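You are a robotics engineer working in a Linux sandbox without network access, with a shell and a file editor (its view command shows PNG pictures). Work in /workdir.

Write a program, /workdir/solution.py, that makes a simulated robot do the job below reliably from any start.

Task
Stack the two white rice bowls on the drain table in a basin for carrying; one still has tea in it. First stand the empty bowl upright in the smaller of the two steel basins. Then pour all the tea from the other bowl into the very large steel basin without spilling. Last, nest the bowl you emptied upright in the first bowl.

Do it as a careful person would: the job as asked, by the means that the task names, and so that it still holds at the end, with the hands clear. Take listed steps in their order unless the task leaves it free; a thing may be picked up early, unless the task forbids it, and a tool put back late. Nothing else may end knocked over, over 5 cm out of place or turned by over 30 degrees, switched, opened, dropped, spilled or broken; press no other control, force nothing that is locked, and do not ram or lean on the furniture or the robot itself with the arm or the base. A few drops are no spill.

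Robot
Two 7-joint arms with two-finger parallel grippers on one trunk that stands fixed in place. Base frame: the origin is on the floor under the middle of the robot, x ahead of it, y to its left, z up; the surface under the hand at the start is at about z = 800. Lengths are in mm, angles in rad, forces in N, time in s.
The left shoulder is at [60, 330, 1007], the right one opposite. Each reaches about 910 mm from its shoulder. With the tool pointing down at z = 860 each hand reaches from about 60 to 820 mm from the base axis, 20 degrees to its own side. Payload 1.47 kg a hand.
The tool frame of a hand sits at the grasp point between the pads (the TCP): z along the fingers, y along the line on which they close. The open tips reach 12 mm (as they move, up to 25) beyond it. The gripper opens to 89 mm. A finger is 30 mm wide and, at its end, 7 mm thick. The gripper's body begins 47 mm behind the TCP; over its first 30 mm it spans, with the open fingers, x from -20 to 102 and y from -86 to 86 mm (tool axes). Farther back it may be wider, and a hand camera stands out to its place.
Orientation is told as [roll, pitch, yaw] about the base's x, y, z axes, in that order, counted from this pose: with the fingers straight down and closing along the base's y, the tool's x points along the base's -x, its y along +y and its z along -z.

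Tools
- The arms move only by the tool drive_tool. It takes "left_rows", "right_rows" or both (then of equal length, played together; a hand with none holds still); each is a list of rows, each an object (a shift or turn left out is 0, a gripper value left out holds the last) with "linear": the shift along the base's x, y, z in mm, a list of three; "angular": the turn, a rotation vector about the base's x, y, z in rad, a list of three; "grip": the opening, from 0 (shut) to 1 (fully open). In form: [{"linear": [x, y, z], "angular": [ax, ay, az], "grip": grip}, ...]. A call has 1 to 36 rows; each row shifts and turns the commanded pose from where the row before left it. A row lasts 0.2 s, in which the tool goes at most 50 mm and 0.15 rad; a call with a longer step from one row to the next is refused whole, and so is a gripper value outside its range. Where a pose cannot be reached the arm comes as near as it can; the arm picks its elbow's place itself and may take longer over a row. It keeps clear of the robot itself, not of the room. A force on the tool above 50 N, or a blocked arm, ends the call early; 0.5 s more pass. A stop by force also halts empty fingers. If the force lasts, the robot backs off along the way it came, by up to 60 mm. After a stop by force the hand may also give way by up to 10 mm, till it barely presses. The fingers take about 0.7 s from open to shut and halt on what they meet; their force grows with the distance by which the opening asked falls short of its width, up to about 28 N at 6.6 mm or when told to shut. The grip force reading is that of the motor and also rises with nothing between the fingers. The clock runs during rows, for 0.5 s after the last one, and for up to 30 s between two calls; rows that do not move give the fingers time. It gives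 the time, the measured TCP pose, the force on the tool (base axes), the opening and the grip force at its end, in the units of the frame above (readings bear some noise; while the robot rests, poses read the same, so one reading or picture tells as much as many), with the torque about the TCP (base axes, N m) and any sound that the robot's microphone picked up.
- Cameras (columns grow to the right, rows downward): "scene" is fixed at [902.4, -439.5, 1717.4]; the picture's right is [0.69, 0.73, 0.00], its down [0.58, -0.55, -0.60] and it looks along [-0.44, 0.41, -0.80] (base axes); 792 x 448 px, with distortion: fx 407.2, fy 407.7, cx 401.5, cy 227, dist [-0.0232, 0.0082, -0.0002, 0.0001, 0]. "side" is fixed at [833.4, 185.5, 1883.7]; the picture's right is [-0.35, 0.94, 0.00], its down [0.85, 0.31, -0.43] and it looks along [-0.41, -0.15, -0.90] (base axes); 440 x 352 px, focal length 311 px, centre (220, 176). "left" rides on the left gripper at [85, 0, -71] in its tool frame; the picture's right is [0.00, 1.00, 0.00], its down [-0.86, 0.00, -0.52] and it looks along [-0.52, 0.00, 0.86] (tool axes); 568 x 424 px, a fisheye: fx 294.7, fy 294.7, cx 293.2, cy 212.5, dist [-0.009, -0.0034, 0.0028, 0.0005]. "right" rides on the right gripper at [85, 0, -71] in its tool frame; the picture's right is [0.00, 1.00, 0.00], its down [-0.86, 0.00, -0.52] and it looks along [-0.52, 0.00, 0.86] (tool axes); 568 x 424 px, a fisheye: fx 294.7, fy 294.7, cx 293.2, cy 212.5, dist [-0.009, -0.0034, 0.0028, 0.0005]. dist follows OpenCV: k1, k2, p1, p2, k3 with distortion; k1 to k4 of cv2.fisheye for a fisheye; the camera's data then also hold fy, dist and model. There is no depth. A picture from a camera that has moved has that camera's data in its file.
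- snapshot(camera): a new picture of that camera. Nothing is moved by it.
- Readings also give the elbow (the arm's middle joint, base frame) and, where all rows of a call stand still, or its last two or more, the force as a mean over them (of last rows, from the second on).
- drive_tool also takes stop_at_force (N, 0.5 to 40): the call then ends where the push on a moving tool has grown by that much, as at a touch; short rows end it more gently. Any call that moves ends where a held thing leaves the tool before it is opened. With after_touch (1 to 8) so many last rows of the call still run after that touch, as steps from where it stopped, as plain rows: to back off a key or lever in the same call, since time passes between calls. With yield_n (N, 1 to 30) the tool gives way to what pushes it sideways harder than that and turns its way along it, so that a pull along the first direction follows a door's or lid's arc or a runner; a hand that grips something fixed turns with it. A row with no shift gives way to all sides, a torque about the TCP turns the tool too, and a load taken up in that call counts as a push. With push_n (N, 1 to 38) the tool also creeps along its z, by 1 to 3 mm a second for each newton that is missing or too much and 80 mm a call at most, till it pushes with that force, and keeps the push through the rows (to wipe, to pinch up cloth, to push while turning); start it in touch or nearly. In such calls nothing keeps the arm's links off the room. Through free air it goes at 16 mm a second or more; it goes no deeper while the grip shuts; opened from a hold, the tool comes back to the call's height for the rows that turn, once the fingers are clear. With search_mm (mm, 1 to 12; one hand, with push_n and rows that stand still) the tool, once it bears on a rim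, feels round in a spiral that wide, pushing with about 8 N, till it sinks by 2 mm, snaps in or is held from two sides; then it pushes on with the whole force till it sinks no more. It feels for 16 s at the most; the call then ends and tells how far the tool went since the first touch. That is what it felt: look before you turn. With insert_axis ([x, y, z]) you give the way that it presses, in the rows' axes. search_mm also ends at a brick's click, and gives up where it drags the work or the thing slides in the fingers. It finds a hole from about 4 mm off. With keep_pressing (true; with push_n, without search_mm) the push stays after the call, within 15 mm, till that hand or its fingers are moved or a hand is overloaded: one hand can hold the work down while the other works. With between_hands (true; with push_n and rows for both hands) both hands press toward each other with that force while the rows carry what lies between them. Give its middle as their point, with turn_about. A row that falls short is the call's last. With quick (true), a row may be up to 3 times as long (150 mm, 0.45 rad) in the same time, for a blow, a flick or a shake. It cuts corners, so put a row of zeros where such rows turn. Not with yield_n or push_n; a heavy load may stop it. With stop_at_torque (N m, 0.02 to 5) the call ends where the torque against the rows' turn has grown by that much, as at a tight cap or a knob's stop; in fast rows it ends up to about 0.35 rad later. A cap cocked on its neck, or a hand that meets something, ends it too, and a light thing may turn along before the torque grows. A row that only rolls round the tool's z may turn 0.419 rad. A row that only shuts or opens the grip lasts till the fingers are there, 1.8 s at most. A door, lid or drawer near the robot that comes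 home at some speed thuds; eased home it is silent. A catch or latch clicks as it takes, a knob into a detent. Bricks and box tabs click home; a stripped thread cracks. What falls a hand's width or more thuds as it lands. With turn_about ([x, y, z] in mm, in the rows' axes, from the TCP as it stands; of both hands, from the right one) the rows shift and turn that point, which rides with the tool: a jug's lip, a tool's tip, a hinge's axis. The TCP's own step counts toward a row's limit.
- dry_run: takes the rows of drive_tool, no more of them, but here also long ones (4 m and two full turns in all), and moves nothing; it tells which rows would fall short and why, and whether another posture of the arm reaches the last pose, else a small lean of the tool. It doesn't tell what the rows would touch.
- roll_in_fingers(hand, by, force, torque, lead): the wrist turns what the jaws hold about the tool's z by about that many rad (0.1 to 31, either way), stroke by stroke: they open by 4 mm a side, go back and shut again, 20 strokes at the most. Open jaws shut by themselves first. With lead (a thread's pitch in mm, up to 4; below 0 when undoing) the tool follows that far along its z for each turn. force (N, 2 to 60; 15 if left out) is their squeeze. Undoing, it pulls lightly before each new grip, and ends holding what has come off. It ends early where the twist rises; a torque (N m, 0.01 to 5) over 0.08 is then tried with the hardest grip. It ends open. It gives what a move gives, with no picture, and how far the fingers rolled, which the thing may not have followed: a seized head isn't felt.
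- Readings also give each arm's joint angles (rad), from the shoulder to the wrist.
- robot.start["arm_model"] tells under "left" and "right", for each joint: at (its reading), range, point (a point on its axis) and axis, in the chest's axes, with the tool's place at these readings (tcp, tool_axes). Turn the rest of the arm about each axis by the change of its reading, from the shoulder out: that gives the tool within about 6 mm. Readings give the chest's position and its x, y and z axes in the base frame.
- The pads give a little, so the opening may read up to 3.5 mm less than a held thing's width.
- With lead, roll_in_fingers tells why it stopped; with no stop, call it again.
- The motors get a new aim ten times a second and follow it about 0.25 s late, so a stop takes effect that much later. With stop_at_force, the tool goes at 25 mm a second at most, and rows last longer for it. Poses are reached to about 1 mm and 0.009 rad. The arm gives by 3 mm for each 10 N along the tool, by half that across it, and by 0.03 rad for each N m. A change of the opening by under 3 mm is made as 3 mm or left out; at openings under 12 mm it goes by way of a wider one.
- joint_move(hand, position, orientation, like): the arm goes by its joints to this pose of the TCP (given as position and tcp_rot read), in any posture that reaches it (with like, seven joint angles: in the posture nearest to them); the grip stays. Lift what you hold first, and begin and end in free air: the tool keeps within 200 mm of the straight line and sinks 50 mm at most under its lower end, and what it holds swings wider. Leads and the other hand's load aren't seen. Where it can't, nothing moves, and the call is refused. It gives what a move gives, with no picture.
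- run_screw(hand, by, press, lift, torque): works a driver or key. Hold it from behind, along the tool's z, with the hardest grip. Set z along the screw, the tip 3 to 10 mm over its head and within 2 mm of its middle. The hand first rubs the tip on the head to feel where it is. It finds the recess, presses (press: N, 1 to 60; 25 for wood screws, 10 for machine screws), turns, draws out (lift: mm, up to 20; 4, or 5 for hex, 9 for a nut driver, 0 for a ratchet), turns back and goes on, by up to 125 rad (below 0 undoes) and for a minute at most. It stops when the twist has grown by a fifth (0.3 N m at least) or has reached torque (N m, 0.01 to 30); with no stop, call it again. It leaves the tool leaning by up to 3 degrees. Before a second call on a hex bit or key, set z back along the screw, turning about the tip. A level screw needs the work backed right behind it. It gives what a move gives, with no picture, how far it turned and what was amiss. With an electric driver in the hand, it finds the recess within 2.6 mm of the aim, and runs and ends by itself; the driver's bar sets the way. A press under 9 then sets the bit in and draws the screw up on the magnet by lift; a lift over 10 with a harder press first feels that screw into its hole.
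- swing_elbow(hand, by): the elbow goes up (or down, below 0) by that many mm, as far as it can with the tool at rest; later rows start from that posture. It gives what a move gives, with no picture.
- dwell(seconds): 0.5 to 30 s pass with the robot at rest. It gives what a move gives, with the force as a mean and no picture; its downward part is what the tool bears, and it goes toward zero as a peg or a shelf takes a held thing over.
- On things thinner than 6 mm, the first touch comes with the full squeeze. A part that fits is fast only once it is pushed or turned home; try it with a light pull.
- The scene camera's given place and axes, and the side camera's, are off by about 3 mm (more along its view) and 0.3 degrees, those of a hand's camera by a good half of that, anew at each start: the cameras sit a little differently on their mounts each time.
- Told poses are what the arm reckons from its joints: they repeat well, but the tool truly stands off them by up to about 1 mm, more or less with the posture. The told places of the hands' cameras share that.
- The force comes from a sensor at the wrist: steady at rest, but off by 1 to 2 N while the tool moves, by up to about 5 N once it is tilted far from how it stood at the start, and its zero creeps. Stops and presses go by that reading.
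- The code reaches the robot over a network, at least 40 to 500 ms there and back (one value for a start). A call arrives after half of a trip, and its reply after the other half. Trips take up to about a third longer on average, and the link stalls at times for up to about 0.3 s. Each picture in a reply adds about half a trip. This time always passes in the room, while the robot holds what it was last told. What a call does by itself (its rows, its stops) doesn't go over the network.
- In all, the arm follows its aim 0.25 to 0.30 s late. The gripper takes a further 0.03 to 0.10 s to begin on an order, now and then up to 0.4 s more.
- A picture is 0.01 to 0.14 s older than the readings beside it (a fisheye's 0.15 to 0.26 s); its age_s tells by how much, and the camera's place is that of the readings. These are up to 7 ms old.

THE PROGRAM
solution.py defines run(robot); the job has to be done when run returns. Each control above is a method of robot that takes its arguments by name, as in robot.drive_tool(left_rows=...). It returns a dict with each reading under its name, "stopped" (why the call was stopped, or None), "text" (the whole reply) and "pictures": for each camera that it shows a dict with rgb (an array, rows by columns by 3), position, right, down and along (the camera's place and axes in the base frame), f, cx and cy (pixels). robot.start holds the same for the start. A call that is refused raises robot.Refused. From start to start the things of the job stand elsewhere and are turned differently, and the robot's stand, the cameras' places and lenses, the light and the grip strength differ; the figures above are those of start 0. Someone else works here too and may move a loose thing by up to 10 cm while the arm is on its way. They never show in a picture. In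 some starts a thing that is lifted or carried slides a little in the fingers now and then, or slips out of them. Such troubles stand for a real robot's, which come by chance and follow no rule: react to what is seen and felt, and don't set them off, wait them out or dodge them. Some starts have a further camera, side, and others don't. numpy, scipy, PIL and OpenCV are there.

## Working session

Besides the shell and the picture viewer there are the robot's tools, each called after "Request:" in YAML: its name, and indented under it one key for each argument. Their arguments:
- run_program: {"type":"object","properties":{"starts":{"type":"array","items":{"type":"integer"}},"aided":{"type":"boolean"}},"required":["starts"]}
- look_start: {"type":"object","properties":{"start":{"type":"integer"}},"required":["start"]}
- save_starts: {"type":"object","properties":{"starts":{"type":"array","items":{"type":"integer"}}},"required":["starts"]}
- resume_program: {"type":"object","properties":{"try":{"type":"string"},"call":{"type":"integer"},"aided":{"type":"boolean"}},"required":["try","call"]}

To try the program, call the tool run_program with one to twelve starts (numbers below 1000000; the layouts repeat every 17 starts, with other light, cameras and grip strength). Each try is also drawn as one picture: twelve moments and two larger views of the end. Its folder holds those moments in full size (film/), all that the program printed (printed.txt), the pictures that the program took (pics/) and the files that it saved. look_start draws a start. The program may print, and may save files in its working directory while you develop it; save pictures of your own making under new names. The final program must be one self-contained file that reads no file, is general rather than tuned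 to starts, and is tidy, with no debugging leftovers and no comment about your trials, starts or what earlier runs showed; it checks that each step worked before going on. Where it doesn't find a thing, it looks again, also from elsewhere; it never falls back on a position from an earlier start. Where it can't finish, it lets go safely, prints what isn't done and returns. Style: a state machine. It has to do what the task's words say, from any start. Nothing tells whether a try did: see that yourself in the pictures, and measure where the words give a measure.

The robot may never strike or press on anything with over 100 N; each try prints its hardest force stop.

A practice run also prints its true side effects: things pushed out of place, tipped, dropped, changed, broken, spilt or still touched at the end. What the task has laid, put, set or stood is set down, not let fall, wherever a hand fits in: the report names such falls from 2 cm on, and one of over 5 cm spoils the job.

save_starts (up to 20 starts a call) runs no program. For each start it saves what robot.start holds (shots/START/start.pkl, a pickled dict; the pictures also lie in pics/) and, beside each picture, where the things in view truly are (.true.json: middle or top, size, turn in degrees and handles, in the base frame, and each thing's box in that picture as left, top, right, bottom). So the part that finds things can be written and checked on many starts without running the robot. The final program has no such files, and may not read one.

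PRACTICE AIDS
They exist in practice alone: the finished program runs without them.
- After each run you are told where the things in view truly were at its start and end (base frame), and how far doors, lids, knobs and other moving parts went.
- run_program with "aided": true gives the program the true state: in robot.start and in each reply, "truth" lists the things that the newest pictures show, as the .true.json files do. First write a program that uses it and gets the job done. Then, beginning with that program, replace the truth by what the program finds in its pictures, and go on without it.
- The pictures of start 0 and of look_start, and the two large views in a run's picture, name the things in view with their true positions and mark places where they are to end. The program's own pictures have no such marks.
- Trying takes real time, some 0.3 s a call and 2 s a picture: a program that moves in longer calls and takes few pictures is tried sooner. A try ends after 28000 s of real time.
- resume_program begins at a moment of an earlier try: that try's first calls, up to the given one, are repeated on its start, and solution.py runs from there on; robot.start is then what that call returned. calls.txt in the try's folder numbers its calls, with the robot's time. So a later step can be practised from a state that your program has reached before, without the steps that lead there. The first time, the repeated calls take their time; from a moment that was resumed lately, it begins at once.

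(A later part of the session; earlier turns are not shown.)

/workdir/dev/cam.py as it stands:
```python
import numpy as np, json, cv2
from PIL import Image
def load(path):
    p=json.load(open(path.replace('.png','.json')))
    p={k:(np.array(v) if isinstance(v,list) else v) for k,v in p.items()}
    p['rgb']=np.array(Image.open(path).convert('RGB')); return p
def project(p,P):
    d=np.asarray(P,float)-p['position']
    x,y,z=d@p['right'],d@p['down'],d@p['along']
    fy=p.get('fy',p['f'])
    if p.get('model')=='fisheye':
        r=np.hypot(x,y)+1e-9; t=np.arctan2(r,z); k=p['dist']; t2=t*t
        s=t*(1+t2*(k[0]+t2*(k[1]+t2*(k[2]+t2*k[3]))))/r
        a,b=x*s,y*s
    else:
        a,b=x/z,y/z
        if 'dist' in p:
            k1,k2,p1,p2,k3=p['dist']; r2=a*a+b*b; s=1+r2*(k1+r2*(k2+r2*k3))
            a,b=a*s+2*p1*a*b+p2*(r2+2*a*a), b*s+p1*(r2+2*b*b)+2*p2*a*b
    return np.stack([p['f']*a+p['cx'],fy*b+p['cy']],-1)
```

```bash
cd /workdir && cat > dev/see.py <<'E'
import cv2, numpy as np, math
from scipy.signal import fftconvolve
from scipy import ndimage
from cam import project
CELL=2.0
def edge_field(img, valid, sigma=1.0, eps=0.012):
    """doubled-angle edge direction, saturating with contrast"""
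    L=np.log(img+12)
    a=cv2.GaussianBlur(L,(0,0),sigma)-0.8*cv2.GaussianBlur(L,(0,0),sigma*3)
    gx=cv2.Sobel(a,cv2.CV_32F,1,0,ksize=3)/8; gy=cv2.Sobel(a,cv2.CV_32F,0,1,ksize=3)/8
    xx,yy,xy=(gx*gx).mean(2),(gy*gy).mean(2),(gx*gy).mean(2)
    e=xx+yy
    if eps is None: eps=2*np.sqrt(np.median(e[valid])) if valid.any() else 1
    return (xx-yy+2j*xy)/(e+eps*eps)*valid
def ring_map(pic,radius,z,xs,ys,eps=None,sigma=1.0):
    P=np.stack(np.broadcast_arrays(xs[None,:],ys[:,None],z),-1)
    uv=project(pic,P).astype(np.float32); h,w=pic['rgb'].shape[:2]
    valid=(uv[...,0]>3)&(uv[...,0]<w-4)&(uv[...,1]>3)&(uv[...,1]<h-4)&((P-pic['position'])@pic['along']>0)
    img=cv2.remap(pic['rgb'].astype(np.float32),uv[...,0],uv[...,1],cv2.INTER_LINEAR,borderMode=cv2.BORDER_REPLICATE)
    f=edge_field(img,valid,sigma,eps)
    n=int(radius/CELL)+3; g=np.arange(-n,n+1); Z=g[None,:]+1j*g[:,None]
    k=np.maximum(0,1-np.abs(np.abs(Z)-radius/CELL)); k/=k.sum()
    s=fftconvolve(f,k*np.exp(-2j*np.angle(Z)),'same').real
    return s,fftconvolve(valid.astype(float),k,'same'),img
E
cat > dev/seetest.py <<'E'
import sys; sys.path.insert(0,'dev')
from see import *; import pickle,json,glob
xs=np.arange(100,1100,CELL); ys=np.arange(-650,750,CELL)
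def truth(i):
    T={}
    for f in glob.glob(f'shots/{i}/pics/*.true.json'):
        for t in json.load(open(f))['things']:
            if t['name'] in('white rice bowl','steel basin','big steel basin'): T[(t['name'],tuple(t['centre']))]=1
    return sorted(T)
K={'white rice bowl':(60,820),'steel basin':(91,857),'big steel basin':(148,886)}
for i in range(37):
    s=pickle.load(open(f'shots/{i}/start.pkl','rb')); T=truth(i); line=f'{i:2d} {len(s["pictures"])}'
    for name,(R,z) in K.items():
        cs=[np.array(c[:2]) for n,c in T if n==name]
        far=np.ones((len(ys),len(xs)),bool); 
        D=[np.hypot(xs[None,:]-c[0],ys[:,None]-c[1]) for c in cs]
        for d in D: far&=d>30
        tot=0; per=[]
        for cam,p in s['pictures'].items():
            m,v,_=ring_map(p,R,z,xs,ys)
            m=ndimage.maximum_filter(m,5); tot=tot+np.maximum(m,0)**2
            per.append(cam[:2]+'/'.join('%.0f'%(100*m[d<10].max()) for d in D)+'(%.0f)'%(100*m[far].max()))
        tot=np.sqrt(tot/len(per))
        line+=' | '+' '.join(per)+' ='+'/'.join('%.0f'%(100*tot[d<10].max()) for d in D)+'(%.0f)'%(100*tot[far].max())
    print(line)
E
time python3 dev/seetest.py
```

```text
 0 4 | sc90/87(58) ri53/54(56) le55/44(60) si67/44(60) =68/58(53) | sc65(82) ri55(87) le67(73) si67(74) =62(48) | sc86(57) ri78(39) le75(38) si69(38) =77(43)
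 1 4 | sc66/78(73) ri57/45(37) le44/65(72) si73/61(56) =60/62(56) | sc88(70) ri31(79) le67(71) si68(74) =66(48) | sc77(41) ri72(33) le75(38) si75(41) =75(33)
 2 4 | sc72/65(79) ri49/41(53) le64/61(69) si66/58(70) =64/57(63) | sc79(73) ri70(81) le76(82) si74(67) =75(60) | sc77(38) ri66(26) le83(44) si68(41) =74(35)
 3 4 | sc91/77(58) ri41/50(55) le62/48(63) si65/56(64) =67/59(53) | sc73(77) ri71(84) le71(72) si79(80) =73(53) | sc82(41) ri58(30) le78(36) si64(43) =69(35)
 4 4 | sc85/87(52) ri55/25(69) le81/67(65) si63/55(65) =72/63(60) | sc65(74) ri71(91) le68(84) si75(75) =70(50) | sc78(40) ri75(39) le80(42) si74(40) =77(37)
 5 4 | sc52/42(63) ri52/26(59) le44/54(70) si74/73(62) =57/52(61) | sc67(67) ri67(73) le67(70) si71(82) =68(50) | sc65(31) ri71(30) le76(40) si67(40) =70(32)
 6 4 | sc68/67(65) ri59/51(64) le61/65(68) si69/79(43) =63/66(53) | sc67(49) ri69(83) le75(76) si48(70) =64(57) | sc66(39) ri62(37) le70(38) si53(30) =63(31)
 7 4 | sc71/60(75) ri58/43(64) le45/55(75) si85/64(58) =66/53(59) | sc74(66) ri68(72) le64(69) si67(76) =67(46) | sc76(36) ri75(42) le75(37) si69(36) =73(35)
 8 4 | sc87/84(61) ri38/53(60) le44/46(67) si49/77(54) =56/67(57) | sc68(85) ri67(77) le66(73) si64(75) =66(50) | sc84(46) ri73(40) le69(33) si60(33) =70(35)
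 9 4 | sc67/47(70) ri47/57(48) le49/64(63) si83/60(56) =63/57(55) | sc78(71) ri66(74) le62(74) si70(77) =69(45) | sc77(40) ri77(36) le75(33) si73(52) =73(34)
10 4 | sc85/85(59) ri42/50(53) le67/63(65) si62/56(61) =66/65(56) | sc57(76) ri55(69) le67(76) si73(80) =64(52) | sc83(52) ri56(25) le70(38) si70(38) =70(36)
11 4 | sc90/91(52) ri41/51(36) le52/69(64) si77/76(56) =68/73(48) | sc77(73) ri39(76) le74(77) si63(72) =63(53) | sc77(55) ri60(24) le84(42) si71(38) =73(37)
12 4 | sc62/65(69) ri55/55(44) le83/46(58) si61/43(61) =66/53(54) | sc80(70) ri44(78) le64(77) si69(80) =65(55) | sc72(35) ri68(31) le75(36) si64(43) =70(35)
13 4 | sc88/88(63) ri66/36(62) le59/70(70) si65/50(73) =70/64(65) | sc70(88) ri72(83) le68(73) si81(86) =73(60) | sc93(50) ri71(35) le78(38) si75(46) =80(38)
14 4 | sc56/55(51) ri59/48(48) le66/57(70) si37/52(49) =55/53(48) | sc76(55) ri68(63) le74(77) si62(78) =68(50) | sc70(33) ri56(23) le78(41) si65(35) =64(29)
15 4 | sc67/59(66) ri42/57(64) le40/54(64) si68/44(62) =52/53(60) | sc74(70) ri72(78) le63(72) si80(75) =72(49) | sc69(43) ri65(34) le67(37) si79(40) =68(35)
16 4 | sc75/57(74) ri33/42(43) le57/75(69) si64/41(58) =55/54(57) | sc66(70) ri62(73) le79(79) si74(82) =66(45) | sc81(47) ri62(31) le84(37) si79(40) =76(35)
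17 4 | sc75/80(77) ri43/32(38) le48/45(63) si72/65(62) =61/58(55) | sc85(69) ri55(72) le71(74) si72(74) =71(44) | sc80(43) ri67(30) le72(33) si74(55) =73(36)
18 4 | sc69/76(62) ri58/46(35) le56/70(61) si53/46(51) =59/61(49) | sc79(72) ri31(80) le65(80) si60(71) =61(51) | sc79(52) ri71(31) le77(39) si66(36) =71(35)
19 4 | sc89/84(61) ri53/45(56) le55/43(57) si79/55(65) =69/59(55) | sc65(77) ri72(87) le68(73) si74(77) =69(53) | sc80(41) ri59(30) le69(35) si57(38) =67(34)
20 4 | sc91/86(63) ri51/50(61) le67/57(74) si56/58(66) =68/64(64) | sc73(87) ri63(83) le74(83) si77(75) =72(58) | sc87(46) ri58(32) le81(55) si66(45) =74(43)
21 4 | sc80/59(75) ri55/39(70) le68/50(54) si66/62(54) =68/53(63) | sc78(77) ri72(90) le63(66) si44(75) =66(60) | sc73(45) ri67(35) le71(34) si64(39) =67(36)
22 4 | sc93/92(57) ri57/47(58) le33/53(73) si49/43(52) =62/60(54) | sc79(75) ri69(78) le67(65) si46(73) =66(42) | sc81(47) ri65(33) le74(36) si69(36) =72(34)
23 4 | sc86/84(55) ri57/49(62) le78/59(67) si54/72(69) =70/67(55) | sc74(65) ri67(82) le72(78) si78(73) =73(51) | sc76(37) ri63(40) le79(43) si69(41) =72(36)
24 4 | sc82/84(57) ri46/62(65) le24/50(70) si79/50(61) =62/63(55) | sc57(73) ri74(83) le66(63) si73(80) =66(47) | sc77(45) ri77(38) le73(37) si69(43) =71(38)
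25 4 | sc59/60(58) ri42/43(60) le58/52(67) si36/73(70) =50/57(61) | sc76(70) ri73(72) le67(77) si75(76) =70(46) | sc67(53) ri71(34) le73(33) si81(48) =72(39)
26 4 | sc72/74(67) ri34/43(47) le56/64(68) si81/59(55) =63/61(52) | sc75(60) ri56(75) le66(71) si71(80) =66(42) | sc76(32) ri74(42) le76(39) si71(41) =72(34)
27 4 | sc82/81(59) ri51/46(62) le62/66(69) si62/44(56) =63/59(54) | sc62(74) ri68(80) le69(81) si64(76) =64(45) | sc78(42) ri60(28) le80(46) si55(38) =69(35)
28 4 | sc76/67(76) ri53/37(47) le58/55(68) si64/73(63) =63/60(52) | sc87(60) ri65(76) le74(76) si77(80) =76(48) | sc77(47) ri61(31) le85(39) si84(49) =76(36)
29 4 | sc78/80(75) ri61/75(46) le65/44(49) si50/50(58) =64/64(53) | sc78(69) ri61(81) le58(70) si63(70) =64(51) | sc79(52) ri62(35) le67(35) si57(32) =66(34)
30 4 | sc74/75(66) ri51/41(59) le84/70(70) si74/70(62) =70/63(58) | sc71(76) ri69(77) le78(84) si60(58) =69(50) | sc76(53) ri67(28) le78(41) si63(41) =70(38)
31 4 | sc83/71(73) ri65/55(52) le48/69(59) si48/64(52) =60/64(54) | sc75(54) ri69(80) le68(70) si69(79) =69(47) | sc68(51) ri74(44) le74(33) si60(34) =69(39)
32 4 | sc90/85(59) ri42/25(44) le53/67(73) si68/50(62) =66/61(55) | sc68(76) ri66(66) le81(75) si81(73) =74(46) | sc84(42) ri69(32) le81(38) si68(43) =76(36)
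33 4 | sc69/80(70) ri53/52(30) le49/54(68) si69/54(51) =60/61(52) | sc78(73) ri15(65) le75(69) si70(77) =65(47) | sc72(35) ri50(22) le77(37) si78(35) =70(28)
34 4 | sc90/90(56) ri44/56(48) le52/53(68) si65/48(58) =65/64(53) | sc75(82) ri72(79) le74(84) si68(73) =72(52) | sc91(53) ri73(34) le80(47) si68(38) =78(39)
35 4 | sc78/78(72) ri56/58(37) le54/51(55) si63/44(57) =61/58(50) | sc65(76) ri33(77) le58(72) si62(76) =56(46) | sc81(40) ri72(30) le71(36) si75(41) =74(35)
36 4 | sc85/87(54) ri40/50(57) le54/52(62) si70/67(64) =63/65(50) | sc65(73) ri57(80) le69(75) si58(77) =62(51) | sc77(38) ri60(28) le77(34) si67(40) =71(32)
real	0m48.803s
user	0m44.239s
sys	0m5.356s
```

```bash
cd /workdir && cat > dev/see.py <<'E'
import cv2, numpy as np, math
from scipy.signal import fftconvolve
from scipy import ndimage
from cam import project
CELL=2.0
def thin_edges(rgb, sigma=1.0, k=2.5):
    L=cv2.GaussianBlur(np.sqrt(rgb.astype(np.float32)+4),(0,0),sigma)
    L=L-0.7*cv2.GaussianBlur(L,(0,0),3*sigma)
    gx=cv2.Scharr(L,cv2.CV_32F,1,0); gy=cv2.Scharr(L,cv2.CV_32F,0,1)
    t=cv2.GaussianBlur(np.dstack([(gx*gx).sum(2),(gy*gy).sum(2),(gx*gy).sum(2)]),(0,0),0.7)
    v=t[...,0]-t[...,1]+2j*t[...,2]; m=np.sqrt(np.abs(v)).astype(np.float32); a=np.angle(v)/2
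    nx,ny=np.cos(a).astype(np.float32),np.sin(a).astype(np.float32)
    yy,xx=np.indices(m.shape,dtype=np.float32)
    f=cv2.remap(m,xx+nx,yy+ny,cv2.INTER_LINEAR); b=cv2.remap(m,xx-nx,yy-ny,cv2.INTER_LINEAR)
    floor=k*np.median(m[rgb.max(2)>8])
    keep=(m>f)&(m>=b)&(m>0.5*floor); keep[:3]=keep[-3:]=False; keep[:,:3]=keep[:,-3:]=False
    off=(0.5*(f-b)/(2*m-f-b+1e-9))[keep]
    n=np.c_[nx[keep],ny[keep]]
    return np.c_[xx[keep],yy[keep]]+n*off[:,None],n,(m*m/(m*m+floor*floor))[keep]
def rays(p,uv):
    K=np.array([[p['f'],0,p['cx']],[0,p.get('fy',p['f']),p['cy']],[0,0,1]])
    a=(uv[:,0]-p['cx'])/p['f']; b=(uv[:,1]-p['cy'])/p.get('fy',p['f'])
    if p.get('model')=='fisheye':
        r=np.hypot(a,b)+1e-9; t=r.copy(); k=p['dist']
        for _ in range(5):
            t2=t*t; t=r/(1+t2*(k[0]+t2*(k[1]+t2*(k[2]+t2*k[3]))))
        d=np.c_[a/r*np.sin(t),b/r*np.sin(t),np.cos(t)]
    else:
        q=cv2.undistortPoints(uv.astype(float).reshape(-1,1,2),K,np.array(p.get('dist',np.zeros(5)),float))[:,0]
        d=np.c_[q,np.ones(len(q))]
    return d@np.array([p['right'],p['down'],p['along']])
def ring_map(pic,radius,z,xs,ys,sigma=1.0,kk=2.5,tol=1.5):
    key=('E',sigma,kk)
    if key not in pic:
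        uv,n,w=thin_edges(pic['rgb'],sigma,kk); t=np.c_[-n[:,1],n[:,0]]
        pic[key]=(rays(pic,uv-t*0.5),rays(pic,uv+t*0.5),w,np.abs(n).max(1))
    r0,r1,w,dens=pic[key]; o=pic['position']; ok=(r0[:,2]<-0.15)&(r1[:,2]<-0.15)
    A=o+r0[ok]*((z-o[2])/r0[ok,2:3]); B=o+r1[ok]*((z-o[2])/r1[ok,2:3])
    T=(B-A)[:,0]+1j*(B-A)[:,1]; L=np.abs(T); wt=w[ok]*np.minimum(L,8)/CELL*0.8
    F=np.zeros((3,len(ys),len(xs)),complex)
    for s in (1/6,0.5,5/6):
        M=A+(B-A)*s; i=np.round((M[:,1]-ys[0])/CELL).astype(int); j=np.round((M[:,0]-xs[0])/CELL).astype(int)
        m=(i>=0)&(i<len(ys))&(j>=0)&(j<len(xs))
        for h in range(3): np.add.at(F[h],(i[m],j[m]),(wt*(1j*T/L)**(2*h+2))[m]/3)
    n=int(radius/CELL)+4; g=np.arange(-n,n+1); Z=g[None,:]+1j*g[:,None]
    k=np.exp(-0.5*((np.abs(Z)-radius/CELL)/(tol/CELL))**2)/(2*np.pi*radius/CELL)
    s=sum(c*fftconvolve(F[h],k*np.exp(-(2*h+2)*1j*np.angle(Z)),'same').real for h,c in enumerate((0.4,0.33,0.27)))
    return s
E
cat > dev/seetest.py <<'E'
import sys; sys.path.insert(0,'dev')
from see import *; import pickle,json,glob
xs=np.arange(100,1100,CELL); ys=np.arange(-650,750,CELL)
def truth(i):
    T={}
    for f in glob.glob(f'shots/{i}/pics/*.true.json'):
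        for t in json.load(open(f))['things']:
            if t['name'] in('white rice bowl','steel basin','big steel basin'): T[(t['name'],tuple(t['centre']))]=1
    return sorted(T)
K={'big steel basin':(148,886),'steel basin':(91,857),'white rice bowl':(60,820)}
for i in range(0,37,2):
    s=pickle.load(open(f'shots/{i}/start.pkl','rb')); T=truth(i); line=f'{i:2d}'
    s['pictures'].pop('side')
    far=np.ones((len(ys),len(xs)),bool); 
    for name,(R,z) in K.items():
        cs=[np.array(c[:2]) for n,c in T if n==name]
        D=[np.hypot(xs[None,:]-c[0],ys[:,None]-c[1]) for c in cs]
        for d in D: far&=d>30
        tot=0; per=[]
        for cam,p in s['pictures'].items():
            m=ring_map(p,R,z,xs,ys,sigma=float(sys.argv[1]),kk=float(sys.argv[2]))
            m=ndimage.maximum_filter(m,5); tot=tot+np.maximum(m,0)
            per.append(cam[:2]+'/'.join('%.0f'%(100*m[d<10].max()) for d in D)+'(%.0f)'%(100*m[far].max()))
        tot=(tot/len(per))
        line+=' | '+' '.join(per)+' ='+'/'.join('%.0f'%(100*tot[d<10].max()) for d in D)+'(%.0f)'%(100*tot[far].max())
        for d in D: far&=d>R+40
    print(line)
E
time python3 dev/seetest.py 0.8 2
```

```text
 0 | sc46(12) ri51(11) le43(12) =47(10) | sc29(14) ri29(13) le42(13) =32(10) | sc56/53(34) ri33/22(15) le37/25(20) =42/32(14)
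 2 | sc31(11) ri47(9) le44(15) =41(9) | sc37(13) ri44(11) le47(13) =43(8) | sc41/42(31) ri32/23(14) le41/36(13) =38/34(12)
 4 | sc39(11) ri49(12) le44(12) =44(10) | sc25(13) ri41(13) le35(12) =34(8) | sc52/53(29) ri36/9(20) le55/40(19) =47/34(12)
 6 | sc30(11) ri33(11) le50(13) =37(10) | sc34(19) ri37(12) le61(14) =42(9) | sc37/44(27) ri36/35(19) le49/33(14) =40/37(12)
 8 | sc34(15) ri45(14) le46(12) =42(11) | sc33(13) ri38(14) le44(12) =36(8) | sc55/49(35) ri21/33(17) le25/32(16) =34/37(12)
10 | sc46(12) ri29(13) le47(14) =41(11) | sc26(13) ri33(11) le47(12) =34(8) | sc52/46(35) ri29/29(20) le44/35(19) =41/37(13)
12 | sc31(12) ri46(9) le44(11) =40(9) | sc39(14) ri21(11) le36(14) =31(8) | sc33/40(26) ri34/26(18) le56/30(14) =41/32(11)
14 | sc36(13) ri37(10) le48(14) =36(8) | sc47(16) ri30(13) le51(12) =40(8) | sc35/35(25) ri36/32(19) le38/42(14) =36/37(9)
16 | sc49(15) ri40(13) le50(12) =44(9) | sc49(14) ri30(12) le45(13) =37(10) | sc51/41(33) ri21/26(16) le40/44(17) =35/36(14)
18 | sc33(13) ri44(10) le37(14) =38(10) | sc41(15) ri17(14) le37(12) =31(8) | sc38/44(15) ri30/20(17) le40/42(20) =36/32(10)
20 | sc45(13) ri40(10) le41(15) =42(10) | sc27(14) ri38(12) le48(15) =38(9) | sc53/49(35) ri32/28(15) le40/33(17) =42/37(12)
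22 | sc36(11) ri40(10) le54(13) =43(10) | sc35(16) ri32(11) le39(12) =35(8) | sc59/58(30) ri35/23(15) le20/31(15) =38/37(12)
24 | sc35(14) ri45(11) le43(13) =41(11) | sc25(13) ri35(13) le40(14) =33(9) | sc55/48(30) ri22/24(21) le10/26(15) =28/33(12)
26 | sc34(12) ri43(13) le45(13) =39(12) | sc42(12) ri21(14) le42(14) =33(8) | sc39/51(27) ri20/25(16) le40/42(17) =33/40(11)
28 | sc32(12) ri40(11) le48(11) =39(9) | sc45(18) ri28(11) le51(12) =41(8) | sc37/38(31) ri37/23(13) le39/29(15) =37/30(14)
30 | sc46(23) ri49(10) le44(15) =46(13) | sc48(18) ri42(13) le46(13) =44(10) | sc49/48(31) ri32/27(13) le53/36(16) =45/37(10)
32 | sc47(12) ri51(11) le51(13) =50(10) | sc30(14) ri32(13) le59(12) =40(9) | sc62/54(30) ri26/18(14) le39/37(22) =42/36(12)
34 | sc45(11) ri42(10) le40(15) =43(10) | sc31(14) ri27(11) le44(11) =34(8) | sc54/55(31) ri28/21(19) le34/31(22) =39/34(12)
36 | sc34(11) ri32(9) le51(13) =39(10) | sc31(15) ri28(11) le52(13) =37(8) | sc49/54(28) ri28/24(17) le40/30(16) =39/36(11)
real	0m25.277s
user	0m22.561s
sys	0m2.893s
```

```bash
mkdir -p /workdir/src && cd /workdir && cat > src/a_head.py <<'E'
"""Stack two rice bowls in the small steel basin, pouring the second one's tea into the big basin.

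Bowls and basins are found as rings of known size in the pictures. A bowl is pinched by its
wall, its seat in the fingers is measured after every move, and the hand, the side of the pinch
and the way of pouring are chosen with a model of the arms. `Job` is the state machine.
Lengths are in mm and angles in rad, in the base frame unless said otherwise.
"""
import math
from collections import namedtuple

import cv2
import numpy as np
from scipy import ndimage, signal, spatial
from scipy.spatial.transform import Rotation

Shape = namedtuple("Shape", "radius height")      # of the rim, and of the rim above the foot
Pose = namedtuple("Pose", "at axes")              # a place, and a frame's axes as columns
Ring = namedtuple("Ring", "centre normal radius support")

BOWL, SMALL, BIG = Shape(60.0, 52.0), Shape(91.0, 57.0), Shape(148.0, 86.0)
BOWL_PROFILE = ((61, 1), (55, -22), (44, -38), (25, -52))     # outer radius, height over the rim
TABLE_Z, DRAIN_Z = 800.0, 768.0
BASIN_FLOOR = 4.0             # a basin's floor over the table
NEST_RISE = 13.0              # a nested bowl's rim over the lower bowl's
WORK_AREA = ((120.0, 1050.0), (-600.0, 700.0))
CARRY_Z = TABLE_Z + BIG.height + BOWL.height + 25     # a carried bowl's rim

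WALL_LEAN = math.radians(21)  # of a bowl's wall, where it is pinched
PINCH_RADIUS, PINCH_DEPTH = 58.0, 19.0
FINGER_TIP = 24.5             # beyond the TCP, fingers nearly shut
FULL_OPENING, STRADDLE_OPENING, RELEASE_OPENING = 89.0, 30.0, 17.0
POUR_TILT = math.radians(100)

UP = np.array([0.0, 0.0, 1.0])
FINGERS_DOWN = np.diag([-1.0, 1.0, -1.0])
HANDS = ("left", "right")


class Trouble(Exception):
    """A step did not work out."""


# ---------------------------------------------------------------- geometry

def norm(vector):
    return float(np.linalg.norm(vector))


def turn(axis, angle):
    """The rotation about a unit axis."""
    x, y, z = axis
    c, s = math.cos(angle), math.sin(angle)
    k = 1 - c
    return np.array([[c + x * x * k, x * y * k - z * s, x * z * k + y * s],
                     [y * x * k + z * s, c + y * y * k, y * z * k - x * s],
                     [z * x * k - y * s, z * y * k + x * s, c + z * z * k]])


def rotation_vector(matrix):
    return cv2.Rodrigues(matrix)[0].ravel()


def rotation_matrix(vector):
    return cv2.Rodrigues(np.asarray(vector, float))[0]


def heading(azimuth):
    return np.array([math.cos(azimuth), math.sin(azimuth), 0.0])


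def azimuth_of(vector):
    return math.atan2(vector[1], vector[0])


def tilt_of(normal):
    return math.acos(min(1.0, normal[2]))


def gap(a, b):
    """The level distance between two places."""
    return norm((a - b)[:2])


def align(a, b):
    """The least rotation that takes unit vector a to b."""
    axis = np.cross(a, b)
    return np.eye(3) if norm(axis) < 1e-9 else turn(axis / norm(axis), math.atan2(norm(axis), a @ b))


def compose(outer, inner):
    return Pose(outer.at + outer.axes @ inner.at, outer.axes @ inner.axes)


def inverse(pose):
    return Pose(-pose.axes.T @ pose.at, pose.axes.T)


def shifted(pose, shift):
    return Pose(pose.at + shift, pose.axes)


def circle(centre, normal, radius, count):
    angles = np.linspace(0, 2 * math.pi, count, endpoint=False)
    flat = np.c_[np.cos(angles), np.sin(angles), np.zeros(count)]
    return centre + radius * flat @ align(UP, normal).T


def bowl_pose(centre, azimuth, normal=UP):
    """A bowl's frame: at the middle of its rim, z out of its mouth, x to the pinched side."""
    return Pose(centre, align(UP, normal) @ turn(UP, azimuth))


def pinch(side, lean):
    """The tool's pose in a bowl's frame; side (1 or -1) puts the camera to one side or the other."""
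    z = -np.array([math.sin(WALL_LEAN), 0.0, math.cos(WALL_LEAN)])
    y = side * np.array([math.cos(WALL_LEAN), 0.0, -math.sin(WALL_LEAN)])
    axes = np.c_[np.cross(y, z), y, z] @ turn((0, 1, 0), lean)
    pad = np.array([PINCH_RADIUS, 0.0, 0.0]) + z * (PINCH_DEPTH - 10)
    return Pose(pad - axes[:, 2] * (FINGER_TIP - 10), axes)


def box(xs, ys, zs):
    return np.array([(x, y, z) for x in xs for y in ys for z in zs], float)


def finger_parts(opening):
    """The corners of the fingers' tips, backs and links, in the tool's frame."""
    half = opening / 2
    return [box((-width, width), (side * (half + inner), side * (half + outer)), zs)
            for side in (1, -1)
            for width, inner, outer, zs in ((15, 0, 8, (-5, 25)), (15, 0, 19, (-30, 3)), (18, 5, 42, (-60, -28)))]

E
cat > src/b_vision.py <<'E'

# ---------------------------------------------------------------- vision

class View:
    """One picture with its camera, its thin edges, and the part of it that the hand hides."""

    def __init__(self, picture):
        self.rgb = np.asarray(picture["rgb"])
        self.origin = np.array(picture["position"], float)
        self.axes = np.array([picture["right"], picture["down"], picture["along"]], float)
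        self.focal = np.array([picture["f"], picture.get("fy", picture["f"])], float)
        self.middle = np.array([picture["cx"], picture["cy"]], float)
        self.fisheye = picture.get("model") == "fisheye"
        self.dist = np.array(picture.get("dist", np.zeros(5)), float)
        self.hidden = np.zeros(self.rgb.shape[:2], np.uint8)
        self._find_edges()

    def _find_edges(self):
        smooth = cv2.GaussianBlur(np.sqrt(self.rgb.astype(np.float32) + 4), (0, 0), 0.8)
        smooth -= 0.7 * cv2.GaussianBlur(smooth, (0, 0), 2.4)
        gx, gy = cv2.Scharr(smooth, cv2.CV_32F, 1, 0), cv2.Scharr(smooth, cv2.CV_32F, 0, 1)
        tensor = cv2.GaussianBlur(np.dstack([(gx * gx - gy * gy).sum(2), 2 * (gx * gy).sum(2)]), (0, 0), 0.7)
        size = np.sqrt(np.hypot(tensor[..., 0], tensor[..., 1]))
        angle = np.arctan2(tensor[..., 1], tensor[..., 0]) / 2
        nx, ny = np.cos(angle), np.sin(angle)
        rows, cols = np.indices(size.shape, dtype=np.float32)
        ahead = cv2.remap(size, cols + nx, rows + ny, cv2.INTER_LINEAR)
        behind = cv2.remap(size, cols - nx, rows - ny, cv2.INTER_LINEAR)
        grain = 2 * np.median(size) + 1e-3
        crest = (size > ahead) & (size >= behind) & (size > 0.6 * grain)
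        crest[:3] = crest[-3:] = crest[:, :3] = crest[:, -3:] = False
        size, ahead, behind = size[crest], ahead[crest], behind[crest]
        self.edge_normals = np.c_[nx[crest], ny[crest]]
        offset = 0.5 * (ahead - behind) / (2 * size - ahead - behind + 1e-9)
        self.edges = np.c_[cols[crest], rows[crest]] + self.edge_normals * offset[:, None]
        self.edge_weights = size ** 2 / (size ** 2 + grain ** 2)
        self.tree = spatial.cKDTree(self.edges)

    def _fisheye_gain(self, angle):
        return 1 + sum(k * angle ** (2 * n + 2) for n, k in enumerate(self.dist))

    def project(self, points):
        x, y, z = np.moveaxis((points - self.origin) @ self.axes.T, -1, 0)
        if self.fisheye:
            off_axis = np.hypot(x, y) + 1e-9
            angle = np.arctan2(off_axis, z)
            scale = angle * self._fisheye_gain(np.minimum(angle, 1.4)) / off_axis
            a, b = x * scale, y * scale
        else:
            k1, k2, p1, p2, k3 = self.dist
            a, b = x / np.maximum(z, 1), y / np.maximum(z, 1)
            r2 = np.minimum(a * a + b * b, 2.5)
            scale = 1 + r2 * (k1 + r2 * (k2 + r2 * k3))
            a, b = (a * scale + 2 * p1 * a * b + p2 * (r2 + 2 * a * a),
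                    b * scale + 2 * p2 * a * b + p1 * (r2 + 2 * b * b))
        return np.stack([a, b], -1) * self.focal + self.middle

    def rays(self, pixels):
        flat = (pixels - self.middle) / self.focal
        if self.fisheye:
            angle = radius = np.linalg.norm(flat, axis=1) + 1e-9
            for _ in range(5):
                angle = radius / self._fisheye_gain(angle)
            rays = np.c_[flat * (np.sin(angle) / radius)[:, None], np.cos(angle)]
        else:
            rays = np.c_[cv2.undistortPoints(flat[:, None], np.eye(3), self.dist)[:, 0], np.ones(len(flat))]
        return rays @ self.axes

    def index(self, pixels):
        """Row and column indices of pixels, kept within the picture."""
        height, width = self.hidden.shape
        whole = np.rint(pixels).astype(int)
        return np.clip(whole[..., 1], 0, height - 1), np.clip(whole[..., 0], 0, width - 1)

    def shows(self, pixels):
        inside = np.all((pixels > 3) & (pixels < np.array(self.hidden.shape[::-1]) - 4), axis=-1)
        return inside & (self.hidden[self.index(pixels)] == 0)

    def hide(self, points):
        """Disregard what lies behind the hull of these points."""
        hull = cv2.convexHull(np.rint(self.project(points)).astype(np.int32))
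        cv2.fillConvexPoly(self.hidden, hull, 1)
        cv2.polylines(self.hidden, [hull], True, 1, 5)

    def ring_votes(self, radius, height, xs, ys):
        """For each place of a grid: how much of a level ring around it is drawn by edges."""
        cell = xs[1] - xs[0]
        used = self.shows(self.edges)
        along = self.edge_normals[used] @ [[0, 0.5], [-0.5, 0]]
        first, second = self.rays(self.edges[used] - along), self.rays(self.edges[used] + along)
        downward = (first[:, 2] < -0.15) & (second[:, 2] < -0.15)
        first, second = (((ray[:, 0] + 1j * ray[:, 1]) * (height - self.origin[2]) / ray[:, 2]
                          + complex(*self.origin[:2])) for ray in (first[downward], second[downward]))
        stroke = second - first
        weights = self.edge_weights[used][downward] * np.minimum(abs(stroke), 8) / cell
        border = int(radius / cell) + 4
        shape = (len(ys) + 2 * border, len(xs) + 2 * border)
        places = (first + stroke * np.array([[1], [3], [5]]) / 6 - complex(xs[0], ys[0])) / cell
        rows, cols = np.rint(places.imag).astype(int) + border, np.rint(places.real).astype(int) + border
        inside = (rows >= 0) & (rows < shape[0]) & (cols >= 0) & (cols < shape[1])
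        steps = np.arange(-border, border + 1) * cell
        offsets = steps + 1j * steps[:, None]
        ring = np.exp(-0.5 * ((abs(offsets) - radius) / 1.5) ** 2) * cell / (2 * math.pi * radius)
        votes = 0
        for order, share in ((2, 0.32), (4, 0.26), (6, 0.22)):     # harmonics of the edge's direction
            field = np.zeros(shape, complex)
            values = np.tile(weights * (1j * stroke / abs(stroke)) ** order / 3, (3, 1))
            np.add.at(field, (rows[inside], cols[inside]), values[inside])
            kernel = ring * np.exp(-1j * order * np.angle(offsets))
            votes = votes + share * signal.fftconvolve(field, kernel, "valid").real
        return votes

    def match(self, pixels, gate):
        """For a closed curve: its normals, and the offsets and weights of the edges along it."""
        tangents = np.roll(pixels, -1, 0) - np.roll(pixels, 1, 0)
        normals = tangents @ [[0, 1], [-1, 0]] / (np.linalg.norm(tangents, axis=1)[:, None] + 1e-9)
        distances, near = self.tree.query(pixels, 10)
        offsets = np.einsum("ijk,ik->ij", self.edges[near] - pixels[:, None], normals)
        agreement = np.einsum("ijk,ik->ij", self.edge_normals[near], normals) ** 2
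        weights = (self.edge_weights[near] * agreement ** 12 * np.exp(-0.5 * (offsets / gate) ** 2)
                   * (distances < abs(offsets) + 1.5) * self.shows(pixels)[:, None])
        best = np.arange(len(pixels)), weights.argmax(1)
        return normals, offsets[best], weights[best]

    def fit_ring(self, centre, normal, radius, free=False):
        """Fit a ring to the edges near it: shifted level only or, if free, also lifted and tipped.

        Its support is the share of its visible part that lies on edges."""
        def moved(step):
            step = np.r_[step, np.zeros(5 - len(step))]
            axes = align(UP, normal)
            return centre + step[:3], axes @ rotation_matrix([*step[3:] / radius, 0]) @ UP

        def pixels_of(step):
            return self.project(circle(*moved(step), radius, 120))

        step = np.zeros(5 if free else 2)
        for gate in (2.5, 2.5, 1.8, 1.8, 1.2, 1.2, 0.9, 0.9):
            pixels = pixels_of(step)
            normals, offsets, weights = self.match(pixels, gate)
            slopes = np.array([((pixels_of(step + unit) - pixels) * normals).sum(1) for unit in np.eye(len(step))])
            step = step + np.linalg.solve((slopes * weights) @ slopes.T + 0.3 * np.eye(len(step)),
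                                          (slopes * weights) @ offsets)
        pixels = pixels_of(step)
        seen = max(self.shows(pixels).sum(), 0.45 * len(pixels))
        return Ring(*moved(step), radius, float(self.match(pixels, 0.9)[2].sum() / seen))

    def ring_scores(self, rings):
        """How well each of many closed curves (curve, point, xyz) lies on edges, roughly."""
        blank = np.ones(self.hidden.shape, bool)
        numbers = np.zeros(self.hidden.shape, int)
        strong = np.flatnonzero(self.edge_weights > 0.5)
        blank[self.index(self.edges[strong])], numbers[self.index(self.edges[strong])] = False, strong
        distances, nearest = ndimage.distance_transform_edt(blank, return_indices=True)
        pixels = self.project(rings)
        tangents = np.roll(pixels, -1, 1) - np.roll(pixels, 1, 1)
        tangents /= np.linalg.norm(tangents, axis=2)[..., None] + 1e-9
        at = self.index(pixels)
        across = (self.edge_normals[numbers[tuple(nearest)][at]] * tangents).sum(2)
        return (np.exp(-0.5 * (distances[at] / 2.5) ** 2) * (1 - across ** 2) ** 12 * self.shows(pixels)).mean(1)

    def brownness(self, ring):
        """How much redder a bowl's bottom looks than its wall; None where that is out of sight."""
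        def tint(points):
            rays = self.origin - points
            exits = points + rays * (((ring.centre - points) @ ring.normal) / (rays @ ring.normal))[:, None]
            pixels = self.project(points)
            pixels = pixels[self.shows(pixels) & (np.linalg.norm(exits - ring.centre, axis=1) < 55)]
            colours = self.rgb[self.index(pixels)].astype(float) + 3
            return np.log(colours[:, 0] / colours[:, 2])

        bottom = tint(np.vstack([circle(ring.centre - ring.normal * depth, ring.normal, radius, 24)
                                 for depth in (32, 40) for radius in (6, 14, 22)]))
        wall = tint(circle(ring.centre - ring.normal * 7, ring.normal, 53, 60))
        if len(bottom) < 15 or len(wall) < 10:
            return None
        return float(np.percentile(bottom, 70) - np.median(wall))


def find_rings(views, radius, height, area, most=4):
    """The likeliest level rings in an area, each as the view that shows it best has it."""
    xs, ys = (np.arange(low, high, 2.0) for low, high in area)
    maps = [view.ring_votes(radius, height, xs, ys) for view in views]
    fused = sum(np.maximum(ndimage.maximum_filter(votes, 5), 0) for votes in maps)
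    rings = []
    for _ in range(most):
        row, col = np.unravel_index(fused.argmax(), fused.shape)
        distances = np.hypot(xs - xs[col], ys[:, None] - ys[row])
        fits = []
        for view, votes in zip(views, maps):
            i, j = np.unravel_index(np.where(distances < 9, votes, -1).argmax(), votes.shape)
            fits.append(view.fit_ring(np.array([xs[j], ys[i], height]), UP, radius))
        fits.sort(key=lambda fit: -fit.support)
        rings.append(fits[0]._replace(support=float(np.mean([fit.support for fit in fits[:2]]))))
        fused[distances < 25] = -1
    return sorted(rings, key=lambda ring: -ring.support)


def holds_tea(views, ring):
    values = [value for value in (view.brownness(ring) for view in views) if value is not None]
    return bool(values) and float(np.mean(values)) > 0.35


def find_held_bowl(view, tool, hold):
    """The rim of the bowl between the fingers, which may have slid out or swung since it was pinched."""
    rim = circle(np.zeros(3), UP, BOWL.radius, 40)
    bowl = inverse(hold)
    pad = np.array([0.0, 0.0, FINGER_TIP - 10])
    rings, poses = [], []
    for swing in np.arange(-0.6, 0.61, 0.03):
        for droop in np.arange(-0.3, 0.31, 0.025):
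            axes = turn((0, 1, 0), swing) @ turn((1, 0, 0), droop)
            for slide in np.arange(-6, 17, 2.0):
                at = pad + axes @ (bowl.at - pad + UP * slide)
                poses.append(compose(tool, Pose(at, axes @ bowl.axes)))
                rings.append(poses[-1].at + rim @ poses[-1].axes.T)
    best = np.argsort(-view.ring_scores(np.array(rings)))[:6]
    fits = [view.fit_ring(poses[i].at, poses[i].axes[:, 2], BOWL.radius, free=True) for i in best]
    return max(fits, key=lambda fit: fit.support)

E
cat > dev/vis1.py <<'E'
import pickle,json,glob,sys,time
exec(open('src/a_head.py').read()); exec(open('src/b_vision.py').read())
def truth(i):
    T={}
    for f in glob.glob(f'shots/{i}/pics/*.true.json'):
        for t in json.load(open(f))['things']:
            if t['name'] in('white rice bowl','steel basin','big steel basin'): T[(t['name'],tuple(t['centre']))]=1
    return sorted(T)
K={'big steel basin':(BIG,800),'steel basin':(SMALL,800),'white rice bowl':(BOWL,768)}
for i in range(0,37):
    s=pickle.load(open(f'shots/{i}/start.pkl','rb')); T=truth(i); line=f'{i:2d}'
    s['pictures'].pop('side'); V=[View(p) for p in s['pictures'].values()]; excl=[]
    for name,(sh,z) in K.items():
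        cs=[np.array(c) for n,c in T if n==name]; line+=' |'
        rs=find_rings(V,sh.radius,z+sh.height,WORK_AREA,8 if sh is BOWL else 3); fl=[0]
        for r in rs:
            e=min(gap(r.centre,c) for c in cs)
            if e<15:
                line+=' %.2f e%.1f'%(r.support,e)
                if sh is BOWL: line+='['+' '.join('-' if b is None else '%.2f'%b for b in (v.brownness(r) for v in V))+']'
            elif all(gap(r.centre,c)>R for c,R in excl): fl.append(r.support)
        line+=' (%.2f)'%max(fl)
        excl+=[(c,sh.radius+40) for c in cs]
    print(line)
E
time python3 dev/vis1.py
```

```text
 0 | 0.73 e7.9 0.49 e4.8 0.42 e12.4 (0.00) | 0.68 e9.1 (0.00) | 0.73 e7.4[0.03 -0.02 -0.03] 0.65 e10.2[0.83 0.67 0.58] (0.00)
 1 | 0.72 e3.3 0.51 e7.5 0.50 e8.7 (0.00) | 0.77 e5.6 (0.00) | 0.71 e8.4[0.68 0.65 0.52] 0.58 e8.0[0.03 -0.00 0.01] (0.36)
 2 | 0.73 e1.4 0.49 e5.2 0.43 e6.8 (0.00) | 0.68 e3.2 (0.00) | 0.67 e4.0[0.00 -0.01 -0.02] 0.60 e2.5[0.67 0.83 0.66] (0.00)
 3 | 0.78 e5.2 0.56 e3.4 0.51 e2.4 (0.00) | 0.73 e3.8 (0.00) | 0.73 e2.0[0.88 0.79 0.67] 0.65 e2.7[0.05 -0.02 0.03] (0.00)
 4 | 0.67 e3.6 0.50 e3.4 0.41 e10.0 (0.00) | 0.62 e6.9 (0.00) | 0.80 e1.1[0.04 -0.02 -0.03] 0.74 e4.4[0.82 0.02 0.60] (0.00)
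 5 | 0.75 e2.4 0.47 e6.2 0.47 e5.3 (0.00) | 0.68 e2.5 (0.00) | 0.57 e3.0[0.04 0.01 -0.02] 0.51 e2.1[0.63 0.73 0.49] (0.43)
 6 | 0.65 e1.6 0.46 e9.9 0.43 e12.4 (0.00) | 0.71 e1.2 (0.00) | 0.68 e2.0[-0.00 -0.02 -0.02] 0.63 e9.2[0.80 0.76 0.67] 0.38 e14.9[0.74 0.75 0.69] (0.32)
 7 | 0.73 e4.0 0.47 e8.3 0.47 e5.3 (0.00) | 0.71 e12.5 (0.00) | 0.61 e5.8[0.02 -0.01 0.05] 0.60 e4.3[0.62 0.61 0.57] (0.41)
 8 | 0.69 e2.7 0.42 e11.6 0.32 e14.7 (0.00) | 0.62 e3.5 (0.00) | 0.63 e4.7[0.03 -0.01 0.15] 0.63 e7.4[0.80 0.74 0.56] (0.00)
 9 | 0.69 e5.4 0.49 e2.3 0.45 e9.8 (0.00) | 0.71 e4.2 (0.00) | 0.61 e1.5[0.56 0.57 0.49] 0.58 e4.9[0.04 -0.03 0.03] (0.44)
10 | 0.74 e4.2 0.45 e7.0 (0.40) | 0.61 e3.4 (0.00) | 0.70 e5.1[0.05 -0.01 -0.04] 0.68 e5.9[0.82 0.74 0.70] (0.41)
11 | 0.70 e5.5 0.41 e7.6 (0.40) | 0.81 e4.8 (0.00) | 0.74 e4.3[0.86 0.75 0.67] 0.67 e2.4[0.04 -0.01 0.03] (0.00)
12 | 0.70 e2.7 0.52 e2.9 0.47 e3.7 (0.00) | 0.67 e6.3 (0.00) | 0.74 e2.7[0.03 -0.03 -0.02] 0.55 e8.7[0.71 0.79 0.64] (0.39)
13 | 0.74 e3.5 0.39 e12.6 0.36 e12.0 (0.00) | 0.68 e2.5 (0.00) | 0.74 e3.3[0.74 0.71 0.57] 0.70 e0.8[0.02 -0.01 -0.01] (0.00)
14 | 0.70 e6.1 0.45 e5.3 0.43 e0.8 (0.00) | 0.74 e3.7 (0.00) | 0.61 e6.6[0.03 -0.01 -0.03] 0.60 e6.0[0.77 0.80 0.64] (0.00)
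15 | 0.63 e5.0 0.41 e13.3 (0.47) | 0.65 e7.7 (0.00) | 0.60 e1.9[0.66 0.64 0.55] 0.60 e13.9[0.01 0.03 0.04] (0.00)
16 | 0.76 e7.7 0.68 e5.8 0.58 e8.1 (0.00) | 0.68 e4.7 (0.00) | 0.67 e0.8[0.66 0.72 0.55] 0.65 e7.8[0.02 -0.00 0.01] (0.37)
17 | 0.66 e2.2 0.51 e4.4 0.49 e3.4 (0.00) | 0.70 e4.4 (0.00) | 0.66 e2.6[0.73 0.73 0.57] 0.63 e1.5[0.02 -0.02 0.01] (0.38)
18 | 0.65 e12.3 0.50 e2.3 0.48 e11.6 (0.00) | 0.66 e3.8 (0.00) | 0.74 e9.4[0.67 0.65 0.57] 0.69 e8.4[0.01 -0.01 -0.01] (0.00)
19 | 0.73 e1.3 0.46 e9.1 0.46 e6.5 (0.00) | 0.68 e3.5 (0.00) | 0.73 e2.9[0.04 -0.03 -0.04] 0.61 e4.3[0.78 0.72 0.59] (0.40)
20 | 0.69 e3.9 0.59 e3.2 0.47 e1.9 (0.00) | 0.67 e4.5 (0.00) | 0.71 e3.5[0.78 0.74 0.66] 0.70 e2.4[0.03 -0.02 -0.02] (0.00)
21 | 0.68 e2.1 0.49 e10.0 0.47 e4.8 (0.00) | 0.68 e2.7 (0.00) | 0.75 e1.3[0.04 -0.01 -0.02] 0.55 e6.2[0.69 0.23 0.66] (0.48)
22 | 0.68 e3.9 0.51 e5.8 0.40 e9.6 (0.00) | 0.65 e2.2 (0.00) | 0.72 e6.9[0.03 -0.03 -0.02] 0.69 e8.5[0.92 0.76 0.59] (0.34)
23 | 0.64 e5.4 0.48 e6.6 0.46 e7.0 (0.00) | 0.71 e4.8 (0.00) | 0.79 e2.1[0.04 -0.02 -0.02] 0.68 e3.5[0.89 0.79 0.68] (0.35)
24 | 0.71 e4.5 0.44 e9.1 0.41 e14.8 (0.00) | 0.66 e7.1 (0.00) | 0.68 e4.4[0.84 0.70 0.62] 0.59 e3.2[0.05 -0.01 0.06] (0.41)
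25 | 0.69 e3.1 0.42 e13.3 (0.50) | 0.70 e3.4 (0.00) | 0.59 e6.8[0.73 0.70 0.64] (0.64)
26 | 0.68 e7.4 0.47 e3.2 0.43 e7.9 (0.00) | 0.64 e1.0 (0.00) | 0.68 e2.3[0.74 0.61 0.54] 0.65 e1.4[0.01 -0.01 -0.02] (0.32)
27 | 0.68 e4.1 0.51 e8.6 0.49 e4.5 (0.00) | 0.62 e8.9 (0.00) | 0.70 e2.5[0.93 0.82 0.58] 0.68 e2.6[0.06 -0.04 -0.04] (0.40)
28 | 0.72 e2.4 0.48 e10.0 0.47 e5.9 (0.00) | 0.71 e4.2 (0.00) | 0.66 e5.4[-0.01 -0.03 -0.02] 0.58 e6.9[0.73 0.68 0.70] (0.40)
29 | 0.64 e6.2 0.55 e8.5 0.49 e7.6 (0.00) | 0.67 e7.1 (0.00) | 0.73 e4.7[-0.02 -0.02 -0.04] 0.72 e3.2[0.76 0.69 0.61] (0.00)
30 | 0.70 e7.8 0.51 e8.1 (0.46) | 0.68 e1.7 (0.00) | 0.74 e2.3[-0.00 -0.02 -0.04] 0.66 e8.9[0.72 0.73 0.64] (0.00)
31 | 0.67 e3.3 0.50 e4.8 (0.51) | 0.67 e2.2 (0.00) | 0.71 e13.1[0.92 0.67 0.60] 0.70 e2.5[0.03 -0.02 -0.04] (0.00)
32 | 0.74 e4.0 0.44 e11.6 0.42 e11.7 (0.00) | 0.69 e1.0 (0.00) | 0.71 e2.8[0.04 -0.00 -0.02] 0.71 e2.0[0.75 0.65 0.55] (0.38)
33 | 0.73 e3.0 0.49 e1.6 0.42 e7.4 (0.00) | 0.77 e3.6 (0.00) | 0.65 e8.4[0.69 0.80 0.59] 0.62 e7.1[0.02 0.01 0.05] (0.33)
34 | 0.69 e2.2 0.54 e2.4 0.46 e9.0 (0.00) | 0.66 e1.3 (0.00) | 0.71 e2.8[0.04 -0.02 -0.01] 0.68 e4.8[0.79 0.66 0.56] (0.32)
35 | 0.64 e9.5 0.56 e6.5 0.42 e5.6 (0.00) | 0.66 e6.0 (0.00) | 0.67 e7.3[0.01 0.01 0.01] 0.65 e6.7[0.70 0.68 0.57] (0.42)
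36 | 0.65 e5.4 0.43 e10.8 0.39 e2.9 (0.00) | 0.65 e1.4 (0.00) | 0.69 e7.5[0.04 -0.01 -0.02] 0.66 e9.6[0.77 0.65 0.55] (0.37)
real	1m12.081s
user	1m3.826s
sys	0m8.320s
```

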